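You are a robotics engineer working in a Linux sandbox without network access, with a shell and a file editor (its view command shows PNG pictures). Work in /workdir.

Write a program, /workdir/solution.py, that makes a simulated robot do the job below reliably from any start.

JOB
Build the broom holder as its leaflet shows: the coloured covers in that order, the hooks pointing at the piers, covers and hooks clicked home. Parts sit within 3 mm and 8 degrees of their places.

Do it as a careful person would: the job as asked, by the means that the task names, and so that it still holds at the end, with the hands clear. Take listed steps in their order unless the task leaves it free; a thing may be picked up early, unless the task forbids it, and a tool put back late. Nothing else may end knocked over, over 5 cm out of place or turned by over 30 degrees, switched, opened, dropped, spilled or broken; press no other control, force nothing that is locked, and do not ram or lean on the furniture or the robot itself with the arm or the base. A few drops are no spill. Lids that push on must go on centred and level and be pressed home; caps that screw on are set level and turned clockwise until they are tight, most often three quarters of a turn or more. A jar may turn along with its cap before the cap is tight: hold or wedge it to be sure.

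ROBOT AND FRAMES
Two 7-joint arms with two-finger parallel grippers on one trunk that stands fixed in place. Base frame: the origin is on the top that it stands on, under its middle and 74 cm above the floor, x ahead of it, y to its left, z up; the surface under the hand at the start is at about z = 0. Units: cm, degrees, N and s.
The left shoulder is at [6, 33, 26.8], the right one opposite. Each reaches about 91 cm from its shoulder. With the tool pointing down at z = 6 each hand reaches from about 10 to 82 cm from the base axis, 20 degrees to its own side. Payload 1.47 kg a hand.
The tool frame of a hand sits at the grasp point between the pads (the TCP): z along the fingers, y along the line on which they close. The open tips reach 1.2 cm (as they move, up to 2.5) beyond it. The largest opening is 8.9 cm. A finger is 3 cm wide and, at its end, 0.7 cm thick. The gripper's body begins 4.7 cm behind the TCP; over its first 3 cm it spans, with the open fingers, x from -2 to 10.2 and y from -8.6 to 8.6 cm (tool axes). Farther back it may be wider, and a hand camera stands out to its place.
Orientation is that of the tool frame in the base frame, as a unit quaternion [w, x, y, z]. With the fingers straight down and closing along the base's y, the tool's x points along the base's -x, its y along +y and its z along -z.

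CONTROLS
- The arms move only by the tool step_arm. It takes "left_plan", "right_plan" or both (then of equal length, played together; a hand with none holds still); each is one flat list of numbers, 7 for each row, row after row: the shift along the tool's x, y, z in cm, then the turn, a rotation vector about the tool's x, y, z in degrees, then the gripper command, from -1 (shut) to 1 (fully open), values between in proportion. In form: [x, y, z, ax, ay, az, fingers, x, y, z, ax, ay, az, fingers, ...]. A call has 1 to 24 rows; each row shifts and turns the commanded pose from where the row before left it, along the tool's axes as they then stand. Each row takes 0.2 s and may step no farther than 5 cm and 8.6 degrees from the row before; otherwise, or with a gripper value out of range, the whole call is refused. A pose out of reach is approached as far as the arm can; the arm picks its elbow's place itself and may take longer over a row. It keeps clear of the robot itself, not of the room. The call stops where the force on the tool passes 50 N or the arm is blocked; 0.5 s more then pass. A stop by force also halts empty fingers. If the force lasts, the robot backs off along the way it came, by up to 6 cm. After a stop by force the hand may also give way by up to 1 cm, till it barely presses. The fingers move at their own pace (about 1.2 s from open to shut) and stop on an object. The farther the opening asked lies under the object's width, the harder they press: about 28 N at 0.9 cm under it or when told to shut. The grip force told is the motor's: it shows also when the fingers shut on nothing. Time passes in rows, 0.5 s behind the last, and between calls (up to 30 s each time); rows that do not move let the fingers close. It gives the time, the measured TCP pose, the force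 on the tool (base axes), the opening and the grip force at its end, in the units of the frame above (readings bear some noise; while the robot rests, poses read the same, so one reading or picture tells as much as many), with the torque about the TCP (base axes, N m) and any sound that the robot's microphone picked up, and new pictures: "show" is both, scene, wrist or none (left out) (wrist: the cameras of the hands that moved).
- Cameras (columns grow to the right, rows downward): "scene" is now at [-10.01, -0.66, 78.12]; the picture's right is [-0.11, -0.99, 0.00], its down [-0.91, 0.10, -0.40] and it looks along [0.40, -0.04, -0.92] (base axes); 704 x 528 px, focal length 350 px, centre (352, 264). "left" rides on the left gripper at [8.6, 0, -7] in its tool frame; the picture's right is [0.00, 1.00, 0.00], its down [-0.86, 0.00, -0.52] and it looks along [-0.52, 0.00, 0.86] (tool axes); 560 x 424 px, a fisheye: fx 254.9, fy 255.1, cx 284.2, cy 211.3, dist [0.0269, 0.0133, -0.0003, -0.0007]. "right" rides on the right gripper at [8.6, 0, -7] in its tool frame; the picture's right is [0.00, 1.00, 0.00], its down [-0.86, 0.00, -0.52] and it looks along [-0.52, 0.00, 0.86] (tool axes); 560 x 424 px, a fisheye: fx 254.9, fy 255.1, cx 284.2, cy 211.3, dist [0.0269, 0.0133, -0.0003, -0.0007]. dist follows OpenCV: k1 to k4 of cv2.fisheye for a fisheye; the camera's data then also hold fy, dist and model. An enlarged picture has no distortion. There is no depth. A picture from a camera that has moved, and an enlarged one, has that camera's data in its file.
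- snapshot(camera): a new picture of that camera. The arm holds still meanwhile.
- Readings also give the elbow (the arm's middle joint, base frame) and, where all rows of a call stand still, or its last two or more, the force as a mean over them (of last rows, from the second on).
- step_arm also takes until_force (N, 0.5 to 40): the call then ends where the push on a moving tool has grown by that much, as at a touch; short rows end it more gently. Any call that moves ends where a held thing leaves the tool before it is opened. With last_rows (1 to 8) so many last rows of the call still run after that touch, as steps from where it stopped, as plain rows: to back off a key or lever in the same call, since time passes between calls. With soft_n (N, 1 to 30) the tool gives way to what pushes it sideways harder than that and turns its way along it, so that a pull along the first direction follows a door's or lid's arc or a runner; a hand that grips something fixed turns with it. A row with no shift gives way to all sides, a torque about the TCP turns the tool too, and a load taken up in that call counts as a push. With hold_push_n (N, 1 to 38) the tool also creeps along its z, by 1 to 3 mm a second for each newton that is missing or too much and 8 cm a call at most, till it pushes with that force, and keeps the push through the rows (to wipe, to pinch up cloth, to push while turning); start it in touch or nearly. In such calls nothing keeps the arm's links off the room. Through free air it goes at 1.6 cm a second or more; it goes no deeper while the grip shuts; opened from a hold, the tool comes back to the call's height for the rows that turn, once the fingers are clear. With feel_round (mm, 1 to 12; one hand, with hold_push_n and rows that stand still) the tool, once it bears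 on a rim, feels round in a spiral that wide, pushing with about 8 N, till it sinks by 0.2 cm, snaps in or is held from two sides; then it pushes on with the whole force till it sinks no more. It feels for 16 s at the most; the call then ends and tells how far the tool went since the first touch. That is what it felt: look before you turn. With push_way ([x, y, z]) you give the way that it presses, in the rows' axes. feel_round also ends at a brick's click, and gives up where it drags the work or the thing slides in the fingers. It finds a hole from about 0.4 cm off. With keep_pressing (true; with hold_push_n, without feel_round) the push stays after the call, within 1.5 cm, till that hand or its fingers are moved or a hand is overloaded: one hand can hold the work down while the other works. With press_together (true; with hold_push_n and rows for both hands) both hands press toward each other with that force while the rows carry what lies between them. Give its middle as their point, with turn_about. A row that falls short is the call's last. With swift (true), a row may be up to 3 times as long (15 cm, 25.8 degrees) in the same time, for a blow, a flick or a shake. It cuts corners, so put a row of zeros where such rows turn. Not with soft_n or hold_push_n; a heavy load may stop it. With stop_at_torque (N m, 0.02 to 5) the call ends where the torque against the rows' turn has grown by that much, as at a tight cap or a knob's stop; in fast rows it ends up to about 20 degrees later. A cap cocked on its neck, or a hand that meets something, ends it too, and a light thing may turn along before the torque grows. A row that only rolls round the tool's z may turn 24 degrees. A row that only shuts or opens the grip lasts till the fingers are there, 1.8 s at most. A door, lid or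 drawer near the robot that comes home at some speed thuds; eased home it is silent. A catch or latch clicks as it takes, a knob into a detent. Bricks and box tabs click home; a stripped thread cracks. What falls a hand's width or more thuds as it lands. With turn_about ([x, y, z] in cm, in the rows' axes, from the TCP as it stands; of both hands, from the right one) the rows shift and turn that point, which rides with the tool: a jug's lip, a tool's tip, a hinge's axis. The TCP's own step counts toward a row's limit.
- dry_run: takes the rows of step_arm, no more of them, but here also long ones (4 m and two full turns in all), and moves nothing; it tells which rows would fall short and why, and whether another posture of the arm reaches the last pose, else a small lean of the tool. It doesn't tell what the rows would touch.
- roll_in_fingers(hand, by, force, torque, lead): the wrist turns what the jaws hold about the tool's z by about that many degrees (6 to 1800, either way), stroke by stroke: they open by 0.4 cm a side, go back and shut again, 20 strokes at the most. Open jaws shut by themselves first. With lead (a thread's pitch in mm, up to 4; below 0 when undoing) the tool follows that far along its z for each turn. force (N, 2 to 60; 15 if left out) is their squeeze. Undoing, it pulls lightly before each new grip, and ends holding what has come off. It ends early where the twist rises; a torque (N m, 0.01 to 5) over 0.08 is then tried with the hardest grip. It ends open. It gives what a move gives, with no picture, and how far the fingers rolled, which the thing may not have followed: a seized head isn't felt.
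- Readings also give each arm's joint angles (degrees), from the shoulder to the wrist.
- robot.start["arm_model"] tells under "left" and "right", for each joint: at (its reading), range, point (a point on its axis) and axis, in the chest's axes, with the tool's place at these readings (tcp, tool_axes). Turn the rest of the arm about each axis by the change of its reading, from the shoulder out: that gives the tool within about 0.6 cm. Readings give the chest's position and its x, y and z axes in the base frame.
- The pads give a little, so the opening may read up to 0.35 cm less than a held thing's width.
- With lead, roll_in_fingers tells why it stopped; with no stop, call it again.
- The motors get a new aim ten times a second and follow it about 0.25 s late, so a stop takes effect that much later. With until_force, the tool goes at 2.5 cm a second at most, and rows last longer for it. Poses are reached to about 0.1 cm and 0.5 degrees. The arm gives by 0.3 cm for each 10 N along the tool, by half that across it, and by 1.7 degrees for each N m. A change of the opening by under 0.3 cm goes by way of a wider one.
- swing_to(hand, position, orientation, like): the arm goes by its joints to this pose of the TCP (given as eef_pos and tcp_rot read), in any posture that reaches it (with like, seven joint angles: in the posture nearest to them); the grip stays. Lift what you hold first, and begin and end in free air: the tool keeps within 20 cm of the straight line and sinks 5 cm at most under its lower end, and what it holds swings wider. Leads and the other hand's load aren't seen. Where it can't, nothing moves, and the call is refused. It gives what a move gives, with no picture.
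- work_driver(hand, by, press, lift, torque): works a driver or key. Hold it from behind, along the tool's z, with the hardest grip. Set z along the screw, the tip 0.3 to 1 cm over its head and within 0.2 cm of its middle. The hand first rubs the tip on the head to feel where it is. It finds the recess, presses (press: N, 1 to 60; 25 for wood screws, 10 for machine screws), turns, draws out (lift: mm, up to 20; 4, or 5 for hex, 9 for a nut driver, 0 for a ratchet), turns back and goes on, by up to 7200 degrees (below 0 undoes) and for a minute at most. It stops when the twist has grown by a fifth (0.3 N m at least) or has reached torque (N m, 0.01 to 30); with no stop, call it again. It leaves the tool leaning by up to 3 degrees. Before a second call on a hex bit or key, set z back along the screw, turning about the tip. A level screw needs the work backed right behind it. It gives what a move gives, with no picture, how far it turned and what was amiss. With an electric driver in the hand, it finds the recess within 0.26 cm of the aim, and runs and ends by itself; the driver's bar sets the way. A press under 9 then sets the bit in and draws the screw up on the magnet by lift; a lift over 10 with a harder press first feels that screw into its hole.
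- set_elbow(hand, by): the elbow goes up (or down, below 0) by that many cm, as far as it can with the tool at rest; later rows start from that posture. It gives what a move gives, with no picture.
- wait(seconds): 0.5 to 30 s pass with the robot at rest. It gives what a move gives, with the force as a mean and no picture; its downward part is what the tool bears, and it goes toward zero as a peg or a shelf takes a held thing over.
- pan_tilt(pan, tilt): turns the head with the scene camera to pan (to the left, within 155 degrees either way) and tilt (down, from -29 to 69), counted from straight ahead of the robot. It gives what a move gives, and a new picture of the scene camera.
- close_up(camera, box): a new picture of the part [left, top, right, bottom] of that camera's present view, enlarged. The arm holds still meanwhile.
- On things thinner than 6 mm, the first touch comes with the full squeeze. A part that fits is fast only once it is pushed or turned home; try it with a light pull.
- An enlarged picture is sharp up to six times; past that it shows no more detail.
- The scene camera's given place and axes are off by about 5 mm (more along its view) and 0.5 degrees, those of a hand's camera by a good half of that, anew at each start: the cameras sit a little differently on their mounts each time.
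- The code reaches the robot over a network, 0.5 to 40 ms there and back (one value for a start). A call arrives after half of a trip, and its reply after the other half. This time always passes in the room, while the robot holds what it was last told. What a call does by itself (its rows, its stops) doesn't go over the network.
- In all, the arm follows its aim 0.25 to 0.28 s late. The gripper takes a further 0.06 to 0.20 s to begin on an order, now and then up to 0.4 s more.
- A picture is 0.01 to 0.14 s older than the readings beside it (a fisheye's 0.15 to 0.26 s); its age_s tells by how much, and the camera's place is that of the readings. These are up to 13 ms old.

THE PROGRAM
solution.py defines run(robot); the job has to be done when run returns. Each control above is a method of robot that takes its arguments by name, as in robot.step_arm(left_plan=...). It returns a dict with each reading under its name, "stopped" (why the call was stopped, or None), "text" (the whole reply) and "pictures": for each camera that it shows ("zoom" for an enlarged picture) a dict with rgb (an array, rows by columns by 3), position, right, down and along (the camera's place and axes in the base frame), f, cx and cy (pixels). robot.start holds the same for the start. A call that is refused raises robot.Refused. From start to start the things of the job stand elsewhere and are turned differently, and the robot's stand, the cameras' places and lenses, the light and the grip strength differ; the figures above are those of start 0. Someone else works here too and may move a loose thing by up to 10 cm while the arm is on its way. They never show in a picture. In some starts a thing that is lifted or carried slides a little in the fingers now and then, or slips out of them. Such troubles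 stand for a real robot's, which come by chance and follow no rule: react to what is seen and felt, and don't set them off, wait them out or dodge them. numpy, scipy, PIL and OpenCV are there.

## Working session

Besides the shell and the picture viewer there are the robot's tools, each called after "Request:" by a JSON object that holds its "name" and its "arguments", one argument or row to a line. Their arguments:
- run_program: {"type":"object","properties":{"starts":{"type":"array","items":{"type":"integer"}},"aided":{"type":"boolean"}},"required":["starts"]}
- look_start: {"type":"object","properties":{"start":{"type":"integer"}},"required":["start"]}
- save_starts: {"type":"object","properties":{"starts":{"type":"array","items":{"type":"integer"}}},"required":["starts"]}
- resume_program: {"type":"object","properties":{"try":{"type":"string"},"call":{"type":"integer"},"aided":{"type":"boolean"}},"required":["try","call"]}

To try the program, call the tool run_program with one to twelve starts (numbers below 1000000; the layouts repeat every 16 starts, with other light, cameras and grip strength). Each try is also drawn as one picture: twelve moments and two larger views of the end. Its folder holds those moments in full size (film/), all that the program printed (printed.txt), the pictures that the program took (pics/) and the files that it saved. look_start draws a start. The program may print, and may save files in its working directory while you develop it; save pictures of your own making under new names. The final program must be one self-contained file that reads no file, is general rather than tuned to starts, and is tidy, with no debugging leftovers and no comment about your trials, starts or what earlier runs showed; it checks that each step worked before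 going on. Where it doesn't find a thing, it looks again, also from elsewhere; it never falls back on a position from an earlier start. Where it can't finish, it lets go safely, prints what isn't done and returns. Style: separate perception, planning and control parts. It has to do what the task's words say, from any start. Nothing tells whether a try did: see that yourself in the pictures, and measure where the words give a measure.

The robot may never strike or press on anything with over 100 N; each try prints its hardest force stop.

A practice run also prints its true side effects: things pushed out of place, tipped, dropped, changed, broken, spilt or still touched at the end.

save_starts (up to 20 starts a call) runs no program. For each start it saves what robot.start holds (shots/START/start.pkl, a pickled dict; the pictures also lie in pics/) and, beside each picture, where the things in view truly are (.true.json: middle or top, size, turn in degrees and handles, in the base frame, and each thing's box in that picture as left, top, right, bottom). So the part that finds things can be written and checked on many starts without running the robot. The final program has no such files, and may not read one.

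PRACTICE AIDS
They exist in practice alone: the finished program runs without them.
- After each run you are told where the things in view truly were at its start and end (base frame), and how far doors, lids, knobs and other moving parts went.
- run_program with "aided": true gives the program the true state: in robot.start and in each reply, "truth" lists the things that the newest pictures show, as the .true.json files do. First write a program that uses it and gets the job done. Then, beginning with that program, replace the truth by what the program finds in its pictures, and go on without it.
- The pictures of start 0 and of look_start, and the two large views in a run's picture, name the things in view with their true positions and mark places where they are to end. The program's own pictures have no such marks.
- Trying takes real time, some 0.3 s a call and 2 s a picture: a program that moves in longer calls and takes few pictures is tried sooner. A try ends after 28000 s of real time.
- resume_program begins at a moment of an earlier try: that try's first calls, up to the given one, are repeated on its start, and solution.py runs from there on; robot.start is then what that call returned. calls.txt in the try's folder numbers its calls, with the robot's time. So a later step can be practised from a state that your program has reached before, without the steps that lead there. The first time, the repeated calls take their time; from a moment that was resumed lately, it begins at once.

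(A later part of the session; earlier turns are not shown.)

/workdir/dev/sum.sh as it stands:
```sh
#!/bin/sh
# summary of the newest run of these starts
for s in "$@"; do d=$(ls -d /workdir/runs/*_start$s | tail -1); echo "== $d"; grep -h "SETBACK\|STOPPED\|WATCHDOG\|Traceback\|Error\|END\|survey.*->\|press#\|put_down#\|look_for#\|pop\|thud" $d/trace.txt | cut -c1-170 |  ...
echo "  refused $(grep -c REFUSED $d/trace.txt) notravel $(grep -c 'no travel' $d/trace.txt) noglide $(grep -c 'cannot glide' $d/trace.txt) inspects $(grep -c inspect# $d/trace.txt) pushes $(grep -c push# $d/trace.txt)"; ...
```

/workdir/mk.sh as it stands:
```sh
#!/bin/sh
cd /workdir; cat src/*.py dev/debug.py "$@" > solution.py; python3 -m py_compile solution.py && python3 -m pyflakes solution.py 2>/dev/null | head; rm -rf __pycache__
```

Request:
{"name": "run_program", "arguments": {
  "starts": [235],
  "aided": true
}}

```text
start 235: the program ran to its end; ended at 445 s after 212 calls; force stops 0; side effects: none; picture: runs/030_start235/film.png
truly, at the start (base frame, cm): holder rail middle [32.8, -4.0, 3.5], turned -90.0 degrees; steel axle middle [23.3, 35.1, 2.9], turned -90.0 degrees; rubber roller middle [14.3, 12.4, 1.4], turned -127.0 degrees; steel axle middle [23.3, 30.7, 2.9], turned -90.0 degrees; rubber roller middle [32.7, 34.9, 1.8], turned -89.0 degrees; steel axle middle [23.3, 26.3, 2.9], turned -90.0 degrees; rubber roller middle [25.7, 40.9, 1.4], turned 89.0 degrees; steel axle middle [23.3, 21.9, 2.9], turned -90.0 degrees; rubber roller middle [43.5, -4.2, 1.4], turned 177.0 degrees; red cover middle [43.1, -40.9, 1.0], turned 86.0 degrees; yellow cover middle [39.4, -32.3, 1.0], turned 111.0 degrees; green cover middle [35.3, -40.7, 1.0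], turned -90.0 degrees; blue cover middle [32.4, -29.1, 1.0], turned -1.0 degrees; cloth hook middle [21.5, -20.6, 2.3], turned -18.0 degrees; cloth hook middle [15.0, -32.2, 0.7], turned 19.0 degrees; cloth hook middle [20.2, -40.6, 2.7], turned -68.0 degrees
truly, at the end (base frame, cm): holder rail middle [32.8, -4.0, 3.5], turned -90.0 degrees; steel axle middle [23.3, 35.1, 2.9], turned -90.0 degrees; rubber roller middle [14.3, 12.4, 1.4], turned -127.0 degrees; steel axle middle [23.3, 30.7, 2.9], turned -90.0 degrees; rubber roller middle [32.7, 34.9, 1.8], turned -89.0 degrees; steel axle middle [23.3, 26.3, 2.9], turned -90.0 degrees; rubber roller middle [25.7, 40.9, 1.4], turned 89.0 degrees; steel axle middle [23.3, 21.9, 2.9], turned -90.0 degrees; rubber roller middle [43.5, -4.2, 1.4], turned 177.0 degrees; red cover middle [43.1, -40.9, 1.0], turned 86.0 degrees; yellow cover middle [39.4, -32.3, 1.0], turned 111.0 degrees; green cover middle [35.3, -40.7, 1.0], turned -90.0 degrees; blue cover middle [32.4, -29.1, 1.0], turned -1.0 degrees; cloth hook middle [21.5, -20.6, 2.3], turned -18.0 degrees; cloth hook middle [12.0, -15.0, 0.7], turned 91.0 degrees; cloth hook middle [20.2, -40.6, 2.7], turned -68.0 degrees
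[ 14.96 -32.14   0.75] [-0.32  0.91  0.27]
the hook lay too tight to be gripped
[ 13.31 -26.56   0.72] [-0.37  0.89  0.27]
the hook lay too tight to be gripped
[ 11.91 -23.66   0.76] [-0.51  0.82  0.25]
the hook lay too tight to be gripped
[ 10.78 -22.08   0.75] [-0.6   0.76  0.25]
Not done: 4 of the axles are not fitted.
Not done: 4 of the rollers are not fitted.
Not done: 4 of the covers are not fitted.
Not done: 5 of the hooks are not fitted.
```

```bash
cd /workdir && ./mk.sh && rm -rf src_v4 && cp -r src src_v4
```

```text
(no output)
```

Request:
{"name": "run_program", "arguments": {
  "starts": [251,240,241,242],
  "aided": true
}}

```text
start 251: the program ran to its end; ended at 1187 s after 737 calls; force stops 0; side effects: none; picture: runs/031_start251/film.png
truly, at the start (base frame, cm): holder rail middle [32.8, -4.0, 3.5], turned -90.0 degrees; steel axle middle [23.3, 35.1, 2.9], turned -90.0 degrees; rubber roller middle [14.3, 12.4, 1.4], turned -127.0 degrees; steel axle middle [23.3, 30.7, 2.9], turned -90.0 degrees; rubber roller middle [32.7, 34.9, 1.8], turned -89.0 degrees; steel axle middle [23.3, 26.3, 2.9], turned -90.0 degrees; rubber roller middle [25.7, 40.9, 1.4], turned 89.0 degrees; steel axle middle [23.3, 21.9, 2.9], turned -90.0 degrees; rubber roller middle [43.5, -4.2, 1.4], turned 177.0 degrees; red cover middle [43.1, -40.9, 1.0], turned 86.0 degrees; yellow cover middle [39.4, -32.3, 1.0], turned 111.0 degrees; green cover middle [35.3, -40.7, 1.0], turned -90.0 degrees; blue cover middle [32.4, -29.1, 1.0], turned -1.0 degrees; cloth hook middle [21.5, -20.6, 2.3], turned -18.0 degrees; cloth hook middle [15.0, -32.2, 0.7], turned 19.0 degrees; cloth hook middle [20.2, -40.6, 2.7], turned -68.0 degrees
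truly, at the end (base frame, cm): holder rail middle [33.1, -4.0, 3.5], turned -90.0 degrees; steel axle middle [34.5, 7.0, 4.5], turned 178.0 degrees; rubber roller middle [34.5, -9.1, 4.6], turned -162.0 degrees; steel axle middle [34.6, -0.9, 4.5], turned -147.0 degrees; rubber roller middle [34.6, -0.9, 4.6], turned -78.0 degrees; steel axle middle [34.5, -9.0, 4.5], turned -161.0 degrees; rubber roller middle [34.5, 7.1, 4.6], turned 104.0 degrees; steel axle middle [34.6, -17.0, 4.5], turned -123.0 degrees; rubber roller middle [34.6, -17.1, 4.6], turned 150.0 degrees; red cover middle [34.5, 5.5, 6.6], turned 90.0 degrees; yellow cover middle [34.5, -2.5, 6.6], turned 90.0 degrees; green cover middle [34.5, -10.5, 6.6], turned -90.0 degrees; blue cover middle [34.6, -18.5, 6.6], turned 90.0 degrees; cloth hook middle [30.5, 12.0, 4.4], turned -90.0 degrees; cloth hook middle [30.5, -20.0, 4.4], turned -90.0 degrees; cloth hook middle [30.5, -4.0, 4.4], turned -90.0 degrees
Trying again: the hook was not where it had been.
Trying again: the hook lay too tight to be gripped.
Trying again: the hook lay too tight to be gripped.
Trying again: the hook lay too tight to be gripped.

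start 240: the program ran to its end; ended at 1943 s after 1138 calls; force stops 0; side effects: none; picture: runs/031_start240/film.png
truly, at the start (base frame, cm): holder rail middle [27.2, -5.2, 3.5], turned -91.0 degrees; steel axle middle [18.3, 35.1, 2.9], turned -90.0 degrees; rubber roller middle [4.3, 13.4, 1.4], turned 140.0 degrees; steel axle middle [18.3, 30.7, 2.9], turned -90.0 degrees; rubber roller middle [38.1, 6.4, 1.4], turned 0.0 degrees; steel axle middle [18.3, 26.3, 2.9], turned -90.0 degrees; rubber roller middle [45.0, 25.4, 1.4], turned 67.0 degrees; steel axle middle [18.3, 21.9, 2.9], turned -90.0 degrees; rubber roller middle [37.4, -11.3, 1.4], turned -148.0 degrees; red cover middle [44.7, -40.3, 0.6], turned -168.0 degrees; yellow cover middle [37.3, -32.3, 1.0], turned -90.0 degrees; green cover middle [35.5, -42.0, 1.0], turned 140.0 degrees; blue cover middle [27.4, -29.3, 1.0], turned -90.0 degrees; cloth hook middle [14.6, -28.6, 2.7], turned 1.0 degrees; cloth hook middle [15.6, -37.0, 2.1], turned 0.0 degrees; cloth hook middle [15.7, -44.7, 2.7], turned 75.0 degrees
truly, at the end (base frame, cm): holder rail middle [27.4, -5.6, 3.5], turned -91.0 degrees; steel axle middle [29.0, 5.4, 4.5], turned -58.0 degrees; rubber roller middle [28.6, -18.7, 4.6], turned 7.0 degrees; steel axle middle [28.9, -2.6, 4.5], turned -160.0 degrees; rubber roller middle [29.0, -2.6, 4.6], turned 84.0 degrees; steel axle middle [28.7, -10.6, 4.5], turned -125.0 degrees; rubber roller middle [29.1, 5.5, 4.6], turned -6.0 degrees; rubber roller middle [28.7, -10.6, 4.6], turned -101.0 degrees; red cover middle [29.0, 3.9, 6.6], turned -91.0 degrees; yellow cover middle [28.9, -4.1, 6.6], turned -91.0 degrees; green cover middle [28.7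, -12.1, 6.6], turned 89.0 degrees; blue cover middle [28.5, -20.1, 6.6], turned -91.0 degrees; cloth hook middle [25.1, 10.4, 4.4], turned -92.0 degrees; cloth hook middle [24.6, -13.5, 4.4], turned -91.0 degrees; cloth hook middle [24.8, -5.5, 4.4], turned -91.0 degrees; cloth hook middle [25.0, 2.5, 4.4], turned -91.0 degrees
Trying again: the roller was not gripped.
Not done: 1 of the hooks are not fitted.

start 241: the program ran to its end; ended at 842 s after 563 calls; force stops 0; side effects: none; picture: runs/031_start241/film.png
truly, at the start (base frame, cm): holder rail middle [37.5, 1.7, 3.5], turned -89.0 degrees; steel axle middle [30.3, 41.4, 2.9], turned -92.0 degrees; rubber roller middle [50.9, 27.2, 1.8], turned -162.0 degrees; steel axle middle [30.2, 37.0, 2.9], turned -92.0 degrees; rubber roller middle [17.3, 15.3, 1.4], turned -161.0 degrees; steel axle middle [30.1, 32.6, 2.9], turned -92.0 degrees; rubber roller middle [48.7, 3.9, 1.4], turned -134.0 degrees; steel axle middle [30.0, 28.2, 2.9], turned -92.0 degrees; rubber roller middle [21.0, 36.4, 1.4], turned -124.0 degrees; red cover middle [49.3, -39.5, 1.0], turned -98.0 degrees; yellow cover middle [48.9, -31.1, 1.0], turned -94.0 degrees; green cover middle [41.2, -38.9, 1.0], turned -94.0 degrees; blue cover middle [41.9, -30.5, 1.0], turned -94.0 degrees; cloth hook middle [29.3, -18.4, 2.3], turned -87.0 degrees; cloth hook middle [29.4, -33.7, 2.8], turned -94.0 degrees; cloth hook middle [16.2, -27.4, 2.3], turned 17.0 degrees
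truly, at the end (base frame, cm): holder rail middle [37.8, 1.4, 3.5], turned -89.0 degrees; steel axle middle [39.0, 12.5, 4.5], turned 160.0 degrees; rubber roller middle [39.0, 12.5, 4.6], turned 168.0 degrees; steel axle middle [39.2, 4.5, 4.5], turned -159.0 degrees; rubber roller middle [39.2, 4.5, 4.6], turned -167.0 degrees; steel axle middle [39.2, -3.6, 4.5], turned -161.0 degrees; rubber roller middle [39.2, -3.6, 4.6], turned -59.0 degrees; steel axle middle [39.3, -11.6, 4.5], turned -168.0 degrees; rubber roller middle [39.3, -11.6, 4.6], turned 150.0 degrees; red cover middle [39.0, 11.0, 6.6], turned -89.0 degrees; yellow cover middle [39.1, 3.0, 6.6], turned -89.0 degrees; green cover middle [39.2, -5.0, 6.6], turned -89.0 degrees; blue cover middle [39.3, -13.0, 6.6], turned -89.0 degrees; cloth hook middle [34.9, 17.4, 4.4], turned -89.0 degrees; cloth hook middle [35.1, 1.4, 4.4], turned -89.0 degrees; cloth hook middle [35.3, -14.6, 4.4], turned -88.0 degrees

start 242: the program ran to its end; ended at 1055 s after 658 calls; force stops 0; side effects: none; picture: runs/031_start242/film.png
truly, at the start (base frame, cm): holder rail middle [36.8, -18.7, 3.5], turned -88.0 degrees; steel axle middle [28.3, 20.1, 2.9], turned -90.0 degrees; rubber roller middle [47.5, -4.6, 1.4], turned 90.0 degrees; steel axle middle [28.3, 15.7, 2.9], turned -90.0 degrees; rubber roller middle [49.8, -12.1, 1.4], turned 157.0 degrees; steel axle middle [28.3, 11.3, 2.9], turned -90.0 degrees; rubber roller middle [14.6, 22.1, 1.4], turned 46.0 degrees; steel axle middle [28.3, 6.9, 2.9], turned -90.0 degrees; rubber roller middle [11.3, 9.2, 1.4], turned -171.0 degrees; red cover middle [46.3, -57.7, 1.0], turned -62.0 degrees; yellow cover middle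 [47.3, -47.3, 1.0], turned -90.0 degrees; green cover middle [40.3, -55.7, 1.0], turned -90.0 degrees; blue cover middle [40.3, -47.3, 1.0], turned -90.0 degrees; cloth hook middle [23.2, -39.1, 2.3], turned -59.0 degrees; cloth hook middle [17.7, -52.8, 2.3], turned -10.0 degrees; cloth hook middle [29.3, -59.4, 2.7], turned -126.0 degrees
truly, at the end (base frame, cm): holder rail middle [36.9, -18.8, 3.5], turned -88.0 degrees; steel axle middle [37.9, -7.8, 4.5], turned -178.0 degrees; rubber roller middle [38.6, -23.8, 4.6], turned 83.0 degrees; steel axle middle [38.3, -15.8, 4.5], turned -118.0 degrees; rubber roller middle [38.8, -31.8, 4.6], turned 89.0 degrees; steel axle middle [38.6, -23.8, 4.5], turned -98.0 degrees; rubber roller middle [37.9, -7.8, 4.6], turned 16.0 degrees; steel axle middle [38.8, -31.8, 4.5], turned -59.0 degrees; rubber roller middle [38.2, -15.8, 4.6], turned 102.0 degrees; red cover middle [38.0, -9.2, 6.6], turned -88.0 degrees; yellow cover middle [38.3, -17.2, 6.6], turned -88.0 degrees; green cover middle [38.6, -25.2, 6.6], turned 92.0 degrees; blue cover middle [38.9, -33.2, 6.6], turned -88.0 degrees; cloth hook middle [33.7, -2.9, 4.4], turned -88.0 degrees; cloth hook middle [34.3, -18.9, 4.4], turned -88.0 degrees; cloth hook middle [34.6, -26.9, 4.4], turned -88.0 degrees
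```

```bash
cd /workdir; N=50 dev/sum.sh 251 240 241 242; grep -v "touch step_arm\|confirm#\|pick#" runs/031_start240/trace.txt | cut -c1-190 | head -24
```

```text
== /workdir/runs/031_start251
[ 281 c134 v40] survey#0 -> rail [32.81 -3.96 -0.  ] -89.9 ['red', 'yellow', 'green', 'blue'] {'axle': 4, 'roller': 4, 'cover': 4, 'hook': 5}
[ 970 c480 v108]   confirm#171 SETBACK the hook was not where it had been [0.26]
[ 970 c480 v108]   pick#170 SETBACK the hook was not where it had been [0.26]
[ 970 c480 v108]  fetch#167 SETBACK the hook was not where it had been [0.26]
[ 970 c480 v108] look_for#172 hook@[ 31.9 -38.8   1.6]
[1139 c553 v124]   free_up#200 SETBACK the hook lay too tight to be gripped [0.69]
[1139 c553 v124]  fetch#196 SETBACK the hook lay too tight to be gripped [0.69]
[1139 c553 v124] look_for#202 hook@[ 14.9 -27.7   0.7]
[1190 c573 v129]   free_up#208 SETBACK the hook lay too tight to be gripped [0.75]
[1190 c573 v129]  fetch#204 SETBACK the hook lay too tight to be gripped [0.75]
[1190 c573 v129] look_for#210 hook@[ 14.6 -27.    0.8]
[1265 c598 v134]   free_up#216 SETBACK the hook lay too tight to be gripped [0.74]
[1265 c598 v134]  fetch#212 SETBACK the hook lay too tight to be gripped [0.74]
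[1265 c598 v134] look_for#218 hook@[ 12.7 -24.2   0.7]
[1321 c624 v139]  put_down#225 right 
[1338 c632 v140] look_for#228 hook@[ 36.  -36.    2.7]
[1380 c652 v145]  put_down#235 right 
[1410 c665 v147] look_for#240 hook@[ 36.  -36.    2.7]
[1534 c732 v162] END clicks 9 fitted 17 t 1187.0
  refused 5 notravel 0 noglide 0 inspects 11 pushes 24
== /workdir/runs/031_start240
[ 314 c170 v40] survey#0 -> rail [27.2  -5.22 -0.  ] -91.4 ['red', 'yellow', 'green', 'blue'] {'axle': 4, 'roller': 4, 'cover': 4, 'hook': 5}
[ 516 c297 v61]   pick#58 SETBACK the roller was not gripped [0.93]
[ 516 c297 v61]  fetch#56 SETBACK the roller was not gripped [0.93]
[ 516 c297 v61] look_for#60 roller@[ 4.3 13.3  1.4]
[ 711 c371 v74]  put_down#89 left 
[ 755 c391 v76] look_for#94 roller@[43.5 46.5  1.4]
[1233 c606 v115]  put_down#185 right 
[1259 c614 v116] look_for#188 hook@[ 45.  -52.5   2.3]
[1357 c656 v125]  put_down#205 right 
[1377 c664 v126] look_for#208 hook@[ 48.  -39.    2.3]
[1422 c687 v131]  put_down#215 right 
[1452 c697 v132] look_for#218 hook@[ 48.  -39.    2.3]
[1497 c720 v137]  put_down#226 right 
[1515 c728 v138] look_for#229 hook@[ 45.  -52.5   0.7]
[1554 c748 v143]  put_down#236 right 
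[1578 c757 v144] look_for#239 hook@[ 45.  -52.5   2.3]
[1627 c778 v149]  put_down#247 right 
[1643 c786 v150] look_for#250 hook@[ 45.  -52.5   0.7]
[1682 c806 v155]  put_down#257 right 
[1705 c815 v156] look_for#260 hook@[ 45.  -52.5   2.3]
[1754 c836 v161]  put_down#268 right 
[1768 c844 v162] look_for#271 hook@[ 45.  -52.5   0.7]
[1806 c864 v167]  put_down#278 right 
[1832 c873 v168] look_for#281 hook@[ 45.  -52.5   2.3]
[1893 c894 v173]  put_down#289 right 
[1912 c902 v174] look_for#292 hook@[ 45.  -52.5   0.7]
[1969 c922 v179]  put_down#299 right 
[1996 c931 v180] look_for#302 hook@[ 45.  -52.5   2.3]
[2047 c951 v185]  put_down#309 right 
[2069 c960 v186] look_for#312 hook@[ 48.  -43.5   2.3]
[2113 c983 v191]  put_down#320 right 
[2131 c991 v192] look_for#323 hook@[ 45.  -52.5   0.7]
[2178 c1011 v197]  put_down#330 right 
[2206 c1020 v198] look_for#333 hook@[ 45.  -52.5   2.3]
[2252 c1041 v203]  put_down#341 right 
[2267 c1049 v204] look_for#344 hook@[ 45.  -52.5   0.7]
[2309 c1069 v209]  put_down#351 right 
[2335 c1078 v210] look_for#354 hook@[ 45.  -52.5   2.3]
[2387 c1100 v215]  put_down#362 right 
[2393 c1101 v215]  put_down#365 right 
[2410 c1110 v216] WATCHDOG
[2410 c1110 v216] END clicks 8 fitted 16 t 1942.9
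  refused 28 notravel 23 noglide 0 inspects 23 pushes 17
== /workdir/runs/031_start241
[ 266 c131 v40] survey#0 -> rail [37.56  1.6   0.  ] -89.3 ['red', 'yellow', 'green', 'blue'] {'axle': 4, 'roller': 4, 'cover': 4, 'hook': 5}
[1078 c536 v124]      heard: pop
[1137 c563 v131] END clicks 9 fitted 17 t 842.4
  refused 0 notravel 0 noglide 0 inspects 5 pushes 26
== /workdir/runs/031_start242
[ 264 c130 v40] survey#0 -> rail [ 36.86 -18.72  -0.  ] -88.1 ['red', 'yellow', 'green', 'blue'] {'axle': 4, 'roller': 4, 'cover': 4, 'hook': 5}
[ 941 c468 v105]  put_down#171 right 
[ 964 c477 v106] look_for#174 hook@[ 42.  -52.5   2.7]
[1010 c497 v111]  put_down#181 right 
[1030 c506 v112] look_for#184 hook@[ 42.  -52.5   2.7]
[1076 c526 v117]  put_down#191 right 
[1096 c535 v118] look_for#194 hook@[ 42.  -52.5   2.7]
[1148 c558 v123]  put_down#201 right 
[1172 c566 v124] look_for#204 hook@[ 42.  -52.5   2.7]
[1221 c587 v129]  put_down#211 right 
[1265 c603 v131] look_for#216 hook@[ 42.  -52.5   2.7]
[1365 c651 v143] END clicks 9 fitted 17 t 1055.4
  refused 7 notravel 0 noglide 0 inspects 10 pushes 17
[   1 c2 v0] survey#0 
[ 104 c59 v17]  REFUSED swing_to left [ 27.5 -10.6  13.4] it found no way there; nothing moved
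[ 105 c60 v17]  REFUSED swing_to left [ 27.5 -10.6  13.4] it found no way there; nothing moved
[ 106 c61 v17]  REFUSED swing_to left [ 27.5 -10.6  13.4] it found no way there; nothing moved
[ 106 c62 v17]  REFUSED swing_to left [ 27.5 -10.6  13.4] it found no way there; nothing moved
[ 111 c66 v17]  REFUSED swing_to left [ 27.5 -10.6  13.4] it found no way there; nothing moved
[ 112 c67 v17]  REFUSED swing_to left [ 27.5 -10.6  13.4] it found no way there; nothing moved
[ 114 c69 v17]    no travel left [ 27.48 -10.62  13.38]
[ 118 c71 v17]  REFUSED swing_to left [ 27.5 -10.6  13.4] it found no way there; nothing moved
[ 120 c72 v17]  REFUSED swing_to left [ 27.5 -10.6  13.4] it found no way there; nothing moved
[ 121 c73 v17]  REFUSED swing_to left [ 27.5 -10.6  13.4] it found no way there; nothing moved
[ 121 c74 v17]  REFUSED swing_to left [ 27.5 -10.6  13.4] it found no way there; nothing moved
[ 129 c79 v17]  REFUSED swing_to left [ 27.5 -10.6  13.4] it found no way there; nothing moved
[ 129 c79 v17]  REFUSED swing_to left [26.2 -8.4 20.6] it found no way there; nothing moved
[ 133 c81 v17]  REFUSED swing_to left [ 27.5 -10.6  13.4] it found no way there; nothing moved
[ 134 c82 v17]  REFUSED swing_to left [ 27.5 -10.6  13.4] it found no way there; nothing moved
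[ 135 c83 v17]  REFUSED swing_to left [ 27.5 -10.6  13.4] it found no way there; nothing moved
[ 136 c84 v17]  REFUSED swing_to left [ 27.5 -10.6  13.4] it found no way there; nothing moved
[ 145 c90 v17]  REFUSED swing_to left [ 27.5 -10.6  13.4] it found no way there; nothing moved
[ 145 c90 v17]  REFUSED swing_to left [26.2 -8.4 20.6] it found no way there; nothing moved
[ 148 c92 v17]    no travel left [ 27.48 -10.62  13.38]
[ 212 c116 v24]  inspect#1 [ 23.5 -34.    2.3] black -> hook@[ 23.7 -34.    2.8][1.0] best 0.82
[ 235 c129 v28]  inspect#2 [ 15.75 -44.75   2.22] black -> hook@[ 15.7 -44.7   2.7][1.0] best 0.81
[ 261 c141 v32]  inspect#3 [ 22.75 -47.75   1.99] black -> hook@[ 23.3 -48.7   0.7][-0.06] best 0.79
```

```bash
cd /workdir && grep -v "touch step_arm\|confirm#\|pick#\|sight_\|sits_home\|heard\|push#\|insert#" runs/031_start240/trace.txt | cut -c1-170 | sed -n '25,28p;/fetch#15[0-9] hook/,/put_down#257/p' | head -90; echo; grep -v "touch step_arm\|confirm#\|pick#\|sight_\|sits_home\|heard\|push#\|insert#" runs/031_start242/trace.txt | cut -c1-170 | sed -n '/inspect#[1-5] /p;/fetch#1[0-9]* hook/,$p' | head -80
```

```text
[ 290 c156 v36]  inspect#4 [ 14.5  -28.75   2.24] black -> hook@[ 14.6 -28.6   2.7][1.0] best 0.78
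[ 314 c170 v40]  inspect#5 [ 16.75 -37.5    2.35] black -> hook@[ 15.6 -37.1   2.1][0.1] best 0.77
[ 314 c170 v40] survey#0 -> rail [27.2  -5.22 -0.  ] -91.4 ['red', 'yellow', 'green', 'blue'] {'axle': 4, 'roller': 4, 'cover': 4, 'hook': 5}
[ 314 c170 v40] fetch#6 axle
[1079 c542 v106] fetch#159 hook
[1095 c546 v106]  approach#160 hook@[ 23.7 -34.    2.8]  -> right grip(w1.1 c0.47) at[ 23.64 -34.     5.3 ] tilt0
[1109 c551 v107]  REFUSED swing_to right [48.2 -8.9 27.6] it found no way there; nothing moved
[1111 c552 v107]  REFUSED swing_to right [48.2 -8.9 27.6] it found no way there; nothing moved
[1117 c554 v107]  REFUSED swing_to right [24.8  2.5 14.4] it found no way there; nothing moved
[1122 c557 v107]  bring#164 right  -> T[24.43  2.5   2.1 ]
[1151 c569 v110] fetch#169 hook
[1165 c575 v110]  approach#170 hook@[ 15.7 -44.7   2.7]  -> right grip(w1.1 c0.51) at[ 16.23 -44.86   4.72] tilt15
[1182 c581 v111]  REFUSED swing_to right [ 50.4 -23.7  33.9] it found no way there; nothing moved
[1190 c586 v111]  bring#174 right  -> T[24.39 -5.47  2.1 ]
[1212 c597 v114] fetch#179 hook
[1213 c597 v114]  approach#180 hook@[ 15.6 -37.1   2.1]  -> 
[1214 c597 v114]  approach#181 hook@[ 23.3 -48.7   0.7]  -> 
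[1221 c601 v114]  approach#182 hook@[ 15.6 -37.1   2.1]  -> right grip(w1.9 c1.46) at[ 17.63 -37.59   4.67] tilt39
[1233 c606 v115]  put_down#185 right 
[1246 c608 v115]   bring#186 right  -> T[ 45.22 -52.5    0.02]
[1259 c614 v116] look_for#188 hook@[ 45.  -52.5   2.3]
[1280 c626 v120]  inspect#189 [ 45.   -52.5    2.29] black -> hook@[ 44.8 -52.6   2.3][1.0] best 0.76
[1280 c626 v120] fetch#190 hook
[1286 c629 v120]  approach#191 hook@[ 44.8 -52.6   2.3]  -> right grip(w1.1 c0.51) at[ 44.4  -52.55   4.73] tilt15
[1301 c636 v121]  bring#195 right  -> T[ 24.22 -13.47   2.1 ]
[1328 c648 v124] fetch#200 hook
[1329 c648 v124]  approach#201 hook@[ 23.3 -48.7   0.7]  -> 
[1341 c651 v124]  approach#202 hook@[ 23.3 -48.7   0.7]  -> right grip(w0.8 c1.71) at[ 23.58 -49.87   3.5 ] tilt34
[1357 c656 v125]  put_down#205 right 
[1367 c658 v125]   bring#206 right  -> T[ 48.22 -39.     0.02]
[1377 c664 v126] look_for#208 hook@[ 48.  -39.    2.3]
[1402 c679 v130]  inspect#209 [ 48.   -39.     2.29] black -> hook@[ 45.4 -39.4   0.7][0.26] best 0.78
[1402 c679 v130] fetch#210 hook
[1402 c679 v130]  approach#211 hook@[ 45.4 -39.4   0.7]  -> 
[1410 c682 v130]  approach#212 hook@[ 45.4 -39.4   0.7]  -> right grip(w1.1 c0.53) at[ 43.9  -39.57   3.01] tilt15
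[1422 c687 v131]  put_down#215 right 
[1429 c687 v131]   REFUSED swing_to right [ 47.3 -40.6  27. ] it found no way there; nothing moved
[1441 c691 v131]   bring#216 right  -> T[ 48.   -39.22   0.02]
[1452 c697 v132] look_for#218 hook@[ 48.  -39.    2.3]
[1478 c712 v136]  inspect#219 [ 48.   -39.     2.29] black -> hook@[ 48.  -37.1   0.7][0.25] best 0.77
[1478 c712 v136] fetch#220 hook
[1478 c712 v136]  approach#221 hook@[ 48.  -37.1   0.7]  -> 
[1479 c712 v136]  approach#222 hook@[ 48.  -37.1   0.7]  -> 
[1486 c715 v136]  approach#223 hook@[ 48.  -37.1   0.7]  -> right grip(w1.1 c0.49) at[ 48.   -35.88   2.73] tilt1
[1497 c720 v137]  put_down#226 right 
[1504 c722 v137]   bring#227 right  -> T[ 43.87 -54.46   0.47]
[1515 c728 v138] look_for#229 hook@[ 45.  -52.5   0.7]
[1537 c740 v142]  inspect#230 [ 45.   -52.5    0.72] black -> hook@[ 45.  -52.4   0.7][0.27] best 0.78
[1537 c740 v142] fetch#231 hook
[1537 c740 v142]  approach#232 hook@[ 45.  -52.4   0.7]  -> 
[1543 c743 v142]  approach#233 hook@[ 45.  -52.4   0.7]  -> right grip(w1.1 c0.53) at[ 45.74 -51.1    3.02] tilt15
[1554 c748 v143]  put_down#236 right 
[1567 c751 v143]   bring#237 right  -> T[ 44.81 -52.61   0.02]
[1578 c757 v144] look_for#239 hook@[ 45.  -52.5   2.3]
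[1603 c770 v148]  inspect#240 [ 45.   -52.5    2.29] black -> hook@[ 47.8 -50.9   0.7][0.26] best 0.78
[1603 c770 v148] fetch#241 hook
[1604 c770 v148]  approach#242 hook@[ 47.8 -50.9   0.7]  -> 
[1604 c770 v148]  approach#243 hook@[ 47.8 -50.9   0.7]  -> 
[1613 c773 v148]  approach#244 hook@[ 47.8 -50.9   0.7]  -> right grip(w1.1 c0.48) at[ 48.81 -50.28   2.66] tilt1
[1627 c778 v149]  put_down#247 right 
[1632 c780 v149]   bring#248 right  -> T[ 43.87 -54.46   0.47]
[1643 c786 v150] look_for#250 hook@[ 45.  -52.5   0.7]
[1663 c798 v154]  inspect#251 [ 45.   -52.5    0.72] black -> hook@[ 45.  -52.6   0.7][0.27] best 0.78
[1663 c798 v154] fetch#252 hook
[1663 c798 v154]  approach#253 hook@[ 45.  -52.6   0.7]  -> 
[1670 c801 v154]  approach#254 hook@[ 45.  -52.6   0.7]  -> right grip(w1.1 c0.53) at[ 45.72 -51.26   3.02] tilt15
[1682 c806 v155]  put_down#257 right 

[ 173 c82 v24]  inspect#1 [ 29.   -59.5    2.15] black -> hook@[ 29.3 -59.4   2.7][1.0] best 0.79
[ 195 c94 v28]  inspect#2 [ 17.75 -52.75   2.31] black -> hook@[ 17.7 -52.8   2.3][1.0] best 0.80
[ 216 c106 v32]  inspect#3 [ 35.75 -52.25   2.18] black -> hook@[ 35.8 -52.5   2.7][1.0] best 0.77
[ 242 c118 v36]  inspect#4 [ 36.   -44.75   1.96] black -> hook@[ 35.6 -45.2   1.2][0.27] best 0.82
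[ 264 c130 v40]  inspect#5 [ 23.   -39.25   2.29] black -> hook@[ 23.2 -39.1   2.3][1.0] best 0.76
[ 699 c369 v88] fetch#126 hook
[ 714 c372 v88]  approach#127 hook@[ 23.2 -39.1   2.3]  -> right grip(w1.1 c0.53) at[ 23.74 -38.8    4.54] tilt30
[ 730 c377 v89]  REFUSED swing_to right [34.2 -2.8 14.3] it found no way there; nothing moved
[ 741 c380 v89]  bring#131 right  -> T[33.36 -2.88  2.1 ]
[ 762 c390 v92] fetch#136 hook
[ 765 c393 v92]  approach#137 hook@[ 35.8 -52.5   2.7]  -> right grip(w1.1 c0.47) at[ 35.79 -52.5    5.22] tilt1
[ 782 c400 v93]  bring#141 right  -> T[ 33.57 -10.9    2.1 ]
[ 807 c411 v96] fetch#146 hook
[ 816 c417 v96]  approach#147 hook@[ 17.7 -52.8   2.3]  -> right grip(w1.1 c0.47) at[ 17.72 -52.82   4.82] tilt0
[ 829 c422 v97]  REFUSED swing_to right [ 51.3 -43.2  36.9] it found no way there; nothing moved
[ 832 c423 v97]  REFUSED swing_to right [ 51.3 -43.2  36.9] it found no way there; nothing moved
[ 843 c428 v97]  bring#151 right  -> T[ 33.84 -18.89   2.1 ]
[ 868 c438 v100] fetch#156 hook
[ 873 c441 v100]  approach#157 hook@[ 29.3 -59.4   2.7]  -> right grip(w1.1 c0.47) at[ 29.3  -59.43   5.24] tilt0
[ 889 c448 v101]  bring#161 right  -> T[ 34.11 -26.86   2.1 ]
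[ 919 c459 v104] fetch#166 hook
[ 919 c459 v104]  approach#167 hook@[ 35.6 -45.2   1.2]  -> 
[ 924 c462 v104]  approach#168 hook@[ 35.6 -45.2   1.2]  -> right grip(w1.1 c0.64) at[ 36.69 -43.97   3.47] tilt30
[ 941 c468 v105]  put_down#171 right 
[ 951 c471 v105]   bring#172 right  -> T[ 42.   -52.72   0.42]
[ 964 c477 v106] look_for#174 hook@[ 42.  -52.5   2.7]
[ 986 c489 v110]  inspect#175 [ 42.   -52.5    2.69] black -> hook@[ 41.9 -50.3   1.2][0.25] best 0.75
[ 986 c489 v110] fetch#176 hook
[ 986 c489 v110]  approach#177 hook@[ 41.9 -50.3   1.2]  -> 
[ 998 c492 v110]  approach#178 hook@[ 41.9 -50.3   1.2]  -> right grip(w1.1 c0.64) at[ 41.97 -48.61   3.46] tilt30
[1010 c497 v111]  put_down#181 right 
[1020 c500 v111]   bring#182 right  -> T[ 42.11 -52.69   0.42]
[1030 c506 v112] look_for#184 hook@[ 42.  -52.5   2.7]
[1054 c518 v116]  inspect#185 [ 42.   -52.5    2.69] black -> hook@[ 40.5 -50.7   1.2][0.26] best 0.73
[1054 c518 v116] fetch#186 hook
[1055 c518 v116]  approach#187 hook@[ 40.5 -50.7   1.2]  -> 
[1065 c521 v116]  approach#188 hook@[ 40.5 -50.7   1.2]  -> right grip(w1.1 c0.53) at[ 39.58 -49.48   3.44] tilt15
[1076 c526 v117]  put_down#191 right 
[1085 c529 v117]   bring#192 right  -> T[ 41.89 -52.69   0.42]
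[1096 c535 v118] look_for#194 hook@[ 42.  -52.5   2.7]
[1120 c548 v122]  inspect#195 [ 42.   -52.5    2.69] black -> hook@[ 43.3 -50.2   1.2][0.26] best 0.77
[1120 c548 v122] fetch#196 hook
[1121 c548 v122]  approach#197 hook@[ 43.3 -50.2   1.2]  -> 
[1131 c552 v122]  approach#198 hook@[ 43.3 -50.2   1.2]  -> right grip(w1.1 c0.68) at[ 44.09 -49.06   3.38] tilt45
[1148 c558 v123]  put_down#201 right 
[1161 c560 v123]   bring#202 right  -> T[ 42.19 -52.61   0.42]
[1172 c566 v124] look_for#204 hook@[ 42.  -52.5   2.7]
[1196 c578 v128]  inspect#205 [ 42.   -52.5    2.69] black -> hook@[ 39.6 -51.2   1.1][0.26] best 0.75
[1196 c578 v128] fetch#206 hook
[1196 c578 v128]  approach#207 hook@[ 39.6 -51.2   1.1]  -> 
[1208 c582 v128]  approach#208 hook@[ 39.6 -51.2   1.1]  -> right grip(w1.1 c0.53) at[ 38.26 -50.39   3.41] tilt15
[1221 c587 v129]  put_down#211 right 
[1226 c587 v129]   REFUSED swing_to right [ 51.8 -63.1  39.7] it found no way there; nothing moved
[1229 c588 v129]   REFUSED swing_to right [ 51.8 -63.1  39.7] it found no way there; nothing moved
[1230 c588 v129]   REFUSED swing_to right [ 49.2 -64.   38.8] it found no way there; nothing moved
[1240 c593 v129]   bring#212 right  -> T[ 41.89 -52.69   0.42]
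[1254 c597 v130]   bring#214 right  -> T[ 42.   -52.72   0.42]
[1265 c603 v131] look_for#216 hook@[ 42.  -52.5   2.7]
[1286 c615 v135]  inspect#217 [ 42.   -52.5    2.69] black -> hook@[ 41.9 -52.4   2.7][1.0] best 0.80
[1286 c615 v135] fetch#218 hook
[1295 c618 v135]  approach#219 hook@[ 41.9 -52.4   2.7]  -> right grip(w1.1 c0.47) at[ 41.93 -52.4    5.22] tilt0
[1311 c625 v136]  bring#223 right  -> T[ 34.42 -34.88   2.1 ]
[1339 c637 v139] check_all#228 
[1365 c651 v143] END clicks 9 fitted 17 t 1055.4
```

```bash
cd /workdir && cat dev/debug.py | sed -n 1,90p; ls -d runs/* | tail -60 | tr '\n' ' '
```

```text
# ---- development wrappers (not part of the final program)
import pickle,time,traceback
np.set_printoptions(precision=2,suppress=True,linewidth=200)
LOG=dict(views=[],events=[]); T0=time.time(); TAG=['']; TRACE=open('trace.txt','w'); DEPTH=[0]; FITS=[]
def say(*a): print(f'[{time.time()-T0:4.0f} c{Link.n} v{len(LOG["views"])}]'+' '*DEPTH[0],*[round(float(x),2) if isinstance(x,float) else x for x in a],file=TRACE,flush=True)
Link.n=0; LIMIT=[1100,3000]
_call=Link.call
def call(self,control,**kw):
    try: r=_call(self,control,**kw)
    except self.robot.Refused as e:
        say('REFUSED',control,kw.get('hand'),np.round(kw.get('position',0),1),str(e)[:200]); raise
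    Link.n+=1; self.last=r
    if Link.n>LIMIT[0] or time.time()-T0>LIMIT[1]: LIMIT[:]=1e9,1e9; raise KeyboardInterrupt('watchdog')
    for l in r['text'].splitlines():
        if l.lower().startswith('heard'): say('   ',l)
    if r.get('stopped'):
        h=kw.get('hand') or ('left' if 'left_plan' in kw else 'right')
        soft='as much as was asked' in r['stopped']
        say('    touch' if soft else '    STOPPED '+r['stopped'][:200],control,kw.get('until_force'),np.array(r[h+'_eef_pos']),'F',r[h+'_contact_force'])
    return r
Link.call=call
_view=Hand.view
def view(self,point=None,radius=None):
    v=_view(self,point,radius); pic=self.link.last['pictures']; pic=pic.get('zoom') or pic[self.name]
    v.index=len(LOG['views']); v.hand=self.name
    LOG['views'].append(dict(pic={k:x for k,x in pic.items() if k!='rgb'},png=cv2.imencode('.png',pic['rgb'])[1],hand=self.name,tool=v.tool,offset=np.zeros(3),width=self.width,point=point,tag=TAG[0],call=Link.n,truth=self.link.last.get('truth')))
    return v
Hand.view=view
_can=Hand.can_glide
def can(self,goals):
    ok=_can(self,goals)
    if not ok: say('  cannot glide',self.name,goals[0][:3,3],'head %.0f tilt %.0f'%(heading(goals[0][:3,0]),tilt_of(goals[0])),self.link.last['text'][28:130].replace('\n',' '))
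    return ok
Hand.can_glide=can
_travel=Hand.travel
def travel(self,goal,*a):
    ok=_travel(self,goal,*a)
    if not ok: say('  no travel',self.name,goal[:3,3])
    return ok
Hand.travel=travel
def state(w):
    return dict(rail=w.rail,leaflet=w.leaflet,trays=list(w.trays or []),cloths=[c.corners for c in w.cloths],loose=[(p.kind.name,p.pose,p.colour) for p in w.loose],fitted=[(p.kind.name,p.pose,p.colour) for p in w.fitted])
def dump(job):
    LOG['hands']={h.name:dict(mount=h.camera.mount,hue=h.camera.table_hue,offset=np.zeros(3)) for h in job.hands}
    LOG['start']={k:v for k,v in job.link.robot.start.items() if k!='pictures'}
    pickle.dump(LOG,open('log.pkl','wb'))
_fit=fit_shape
NAMES={AXLE:'axle',ROLLER:'roller',COVER:'cover',HOOK:'hook',RAIL:'rail'}
def fit_shape(views,shape,T,*a,**k):
    r=_fit(views,shape,T,*a,**k); FITS.append((NAMES.get(shape),[v.index for v in views],T,r[0],float(r[1]))); return r
def show(x):
    if isinstance(x,Hand): return x.name
    if isinstance(x,Part): return f'{x.name}@{x.middle.round(1)}'
    if isinstance(x,Kind): return x.name
    if isinstance(x,Grip): return f'grip(w{x.width} c{x.cost:.2f})'
    if isinstance(x,np.ndarray):
        if x.shape==(4,4): return f'T{x[:3,3].round(2)}'
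        if x.shape==(3,4,4): return f'at{x[1][:3,3].round(2)} tilt{tilt_of(x[1]):.0f}'
        return str(x.round(2))
    if isinstance(x,(tuple,list)): return ' '.join(show(y) for y in x)
    if isinstance(x,(float,np.floating)): return f'{x:.2f}'
    return str(x) if isinstance(x,(str,bool,np.bool_,int)) else ''
def traced(cls,name,enter=False,after=None):
    f=getattr(cls,name)
    def g(self,*a,**k):
        old=TAG[0]; n=len(LOG['events']); TAG[0]=f'{name}{n}'; ev=dict(name=name,tag=TAG[0],before=state(self.world),call=Link.n,load=[(h.load.kind.name,h.load.pose) for h in self.hands if h.load],hands={h.name:(h.posture,h.tool,h.width) for h in self.hands}); LOG['events'].append(ev); m=len(FITS); args=show(a)
        if enter: say(f'{name}#{n}',args); DEPTH[0]+=1
        try:
            r=f(self,*a,**k)
        except Setback as e:
            say(f'{name}#{n} SETBACK',e,[round(x[4],2) for x in FITS[m:][-3:]]); raise
        finally:
            TAG[0]=old; DEPTH[0]-=enter; ev['fits']=FITS[m:][-60:]; ev['after']=state(self.world)
        if after or not enter: say(f'{name}#{n}','->' if enter else args+' ->',after(self,a,r,FITS[m:],ev) if after else show(r))
        return r
    setattr(cls,name,g)
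def lastfit(self,a,r,F,ev): return f'{show(r) if not isinstance(r,np.ndarray) else ""} d{difference(F[-1][3],F[-1][2]).round(2)} share {F[-1][4]:.2f}'
def moved(self,a,r,F,ev): return f'd{difference(r@F[-1][3],F[-1][3])[[0,1,5]].round(2)} share {F[-1][4]:.2f}'
def loaded(self,a,r,F,ev):
    h=a[0]; return f'd{difference(h.tool@h.load.pose,h.tool@ev["load"][0][1]).round(2)} share {F[0][4]:.2f}/{max(f[4] for f in F):.2f} n{len(F)} w{h.width} tilt{tilt_of(h.tool):.0f} '+true_off(self,h)
def true_off(self,h):
    t=self.link.last.get('truth')
    if not t: return ''
    t=t['things'] if isinstance(t,dict) else t
    m=carry(h.tool,h.load.middle); t=[x for x in t if 'centre' in x]
    if not t: return ''
    x=min(t,key=lambda x:np.linalg.norm(x['centre']-m)); return f"TRUE {(x['centre']-m).round(2)} {x.get('size')}"
def stock(self,a,r,F,ev):
    w=self.world; return f'rail {w.rail[:3,3].round(2)} {heading(w.rail[:3,0]):.1f} {w.order} '+str({k.name:sum(p.kind is k for p in w.loose) for k in STEPS})
def found(self,a,r,F,ev):
runs/003_start0 runs/004_start0 runs/005_start0 runs/006_start0 runs/007_start0 runs/007_start3 runs/008_start104 runs/008_start97 runs/008_start99 runs/009_start115 runs/009_start96 runs/010_start108 runs/011_start208 runs/011_start209 runs/011_start210 runs/011_start212 runs/012_start210 runs/013_start209 runs/013_start211 runs/013_start213 runs/014_start224 runs/014_start225 runs/014_start226 runs/015_start225 runs/016_start227 runs/016_start228 runs/016_start229 runs/016_start230 runs/017_start227 runs/017_start228 runs/017_start229 runs/017_start230 runs/018_start227 runs/019_start227 runs/019_start228 runs/020_start231 runs/020_start232 runs/020_start233 runs/020_start234 runs/021_start234 runs/022_start234 runs/023_start233 runs/024_start232 runs/024_start235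 runs/024_start236 runs/024_start237 runs/025_start235 runs/026_start235 runs/027_start235 runs/028_start235 runs/028_start238 runs/028_start239 runs/029_start233 runs/029_start234 runs/029_start235 runs/030_start235 runs/031_start240 runs/031_start241 runs/031_start242 runs/031_start251 
```

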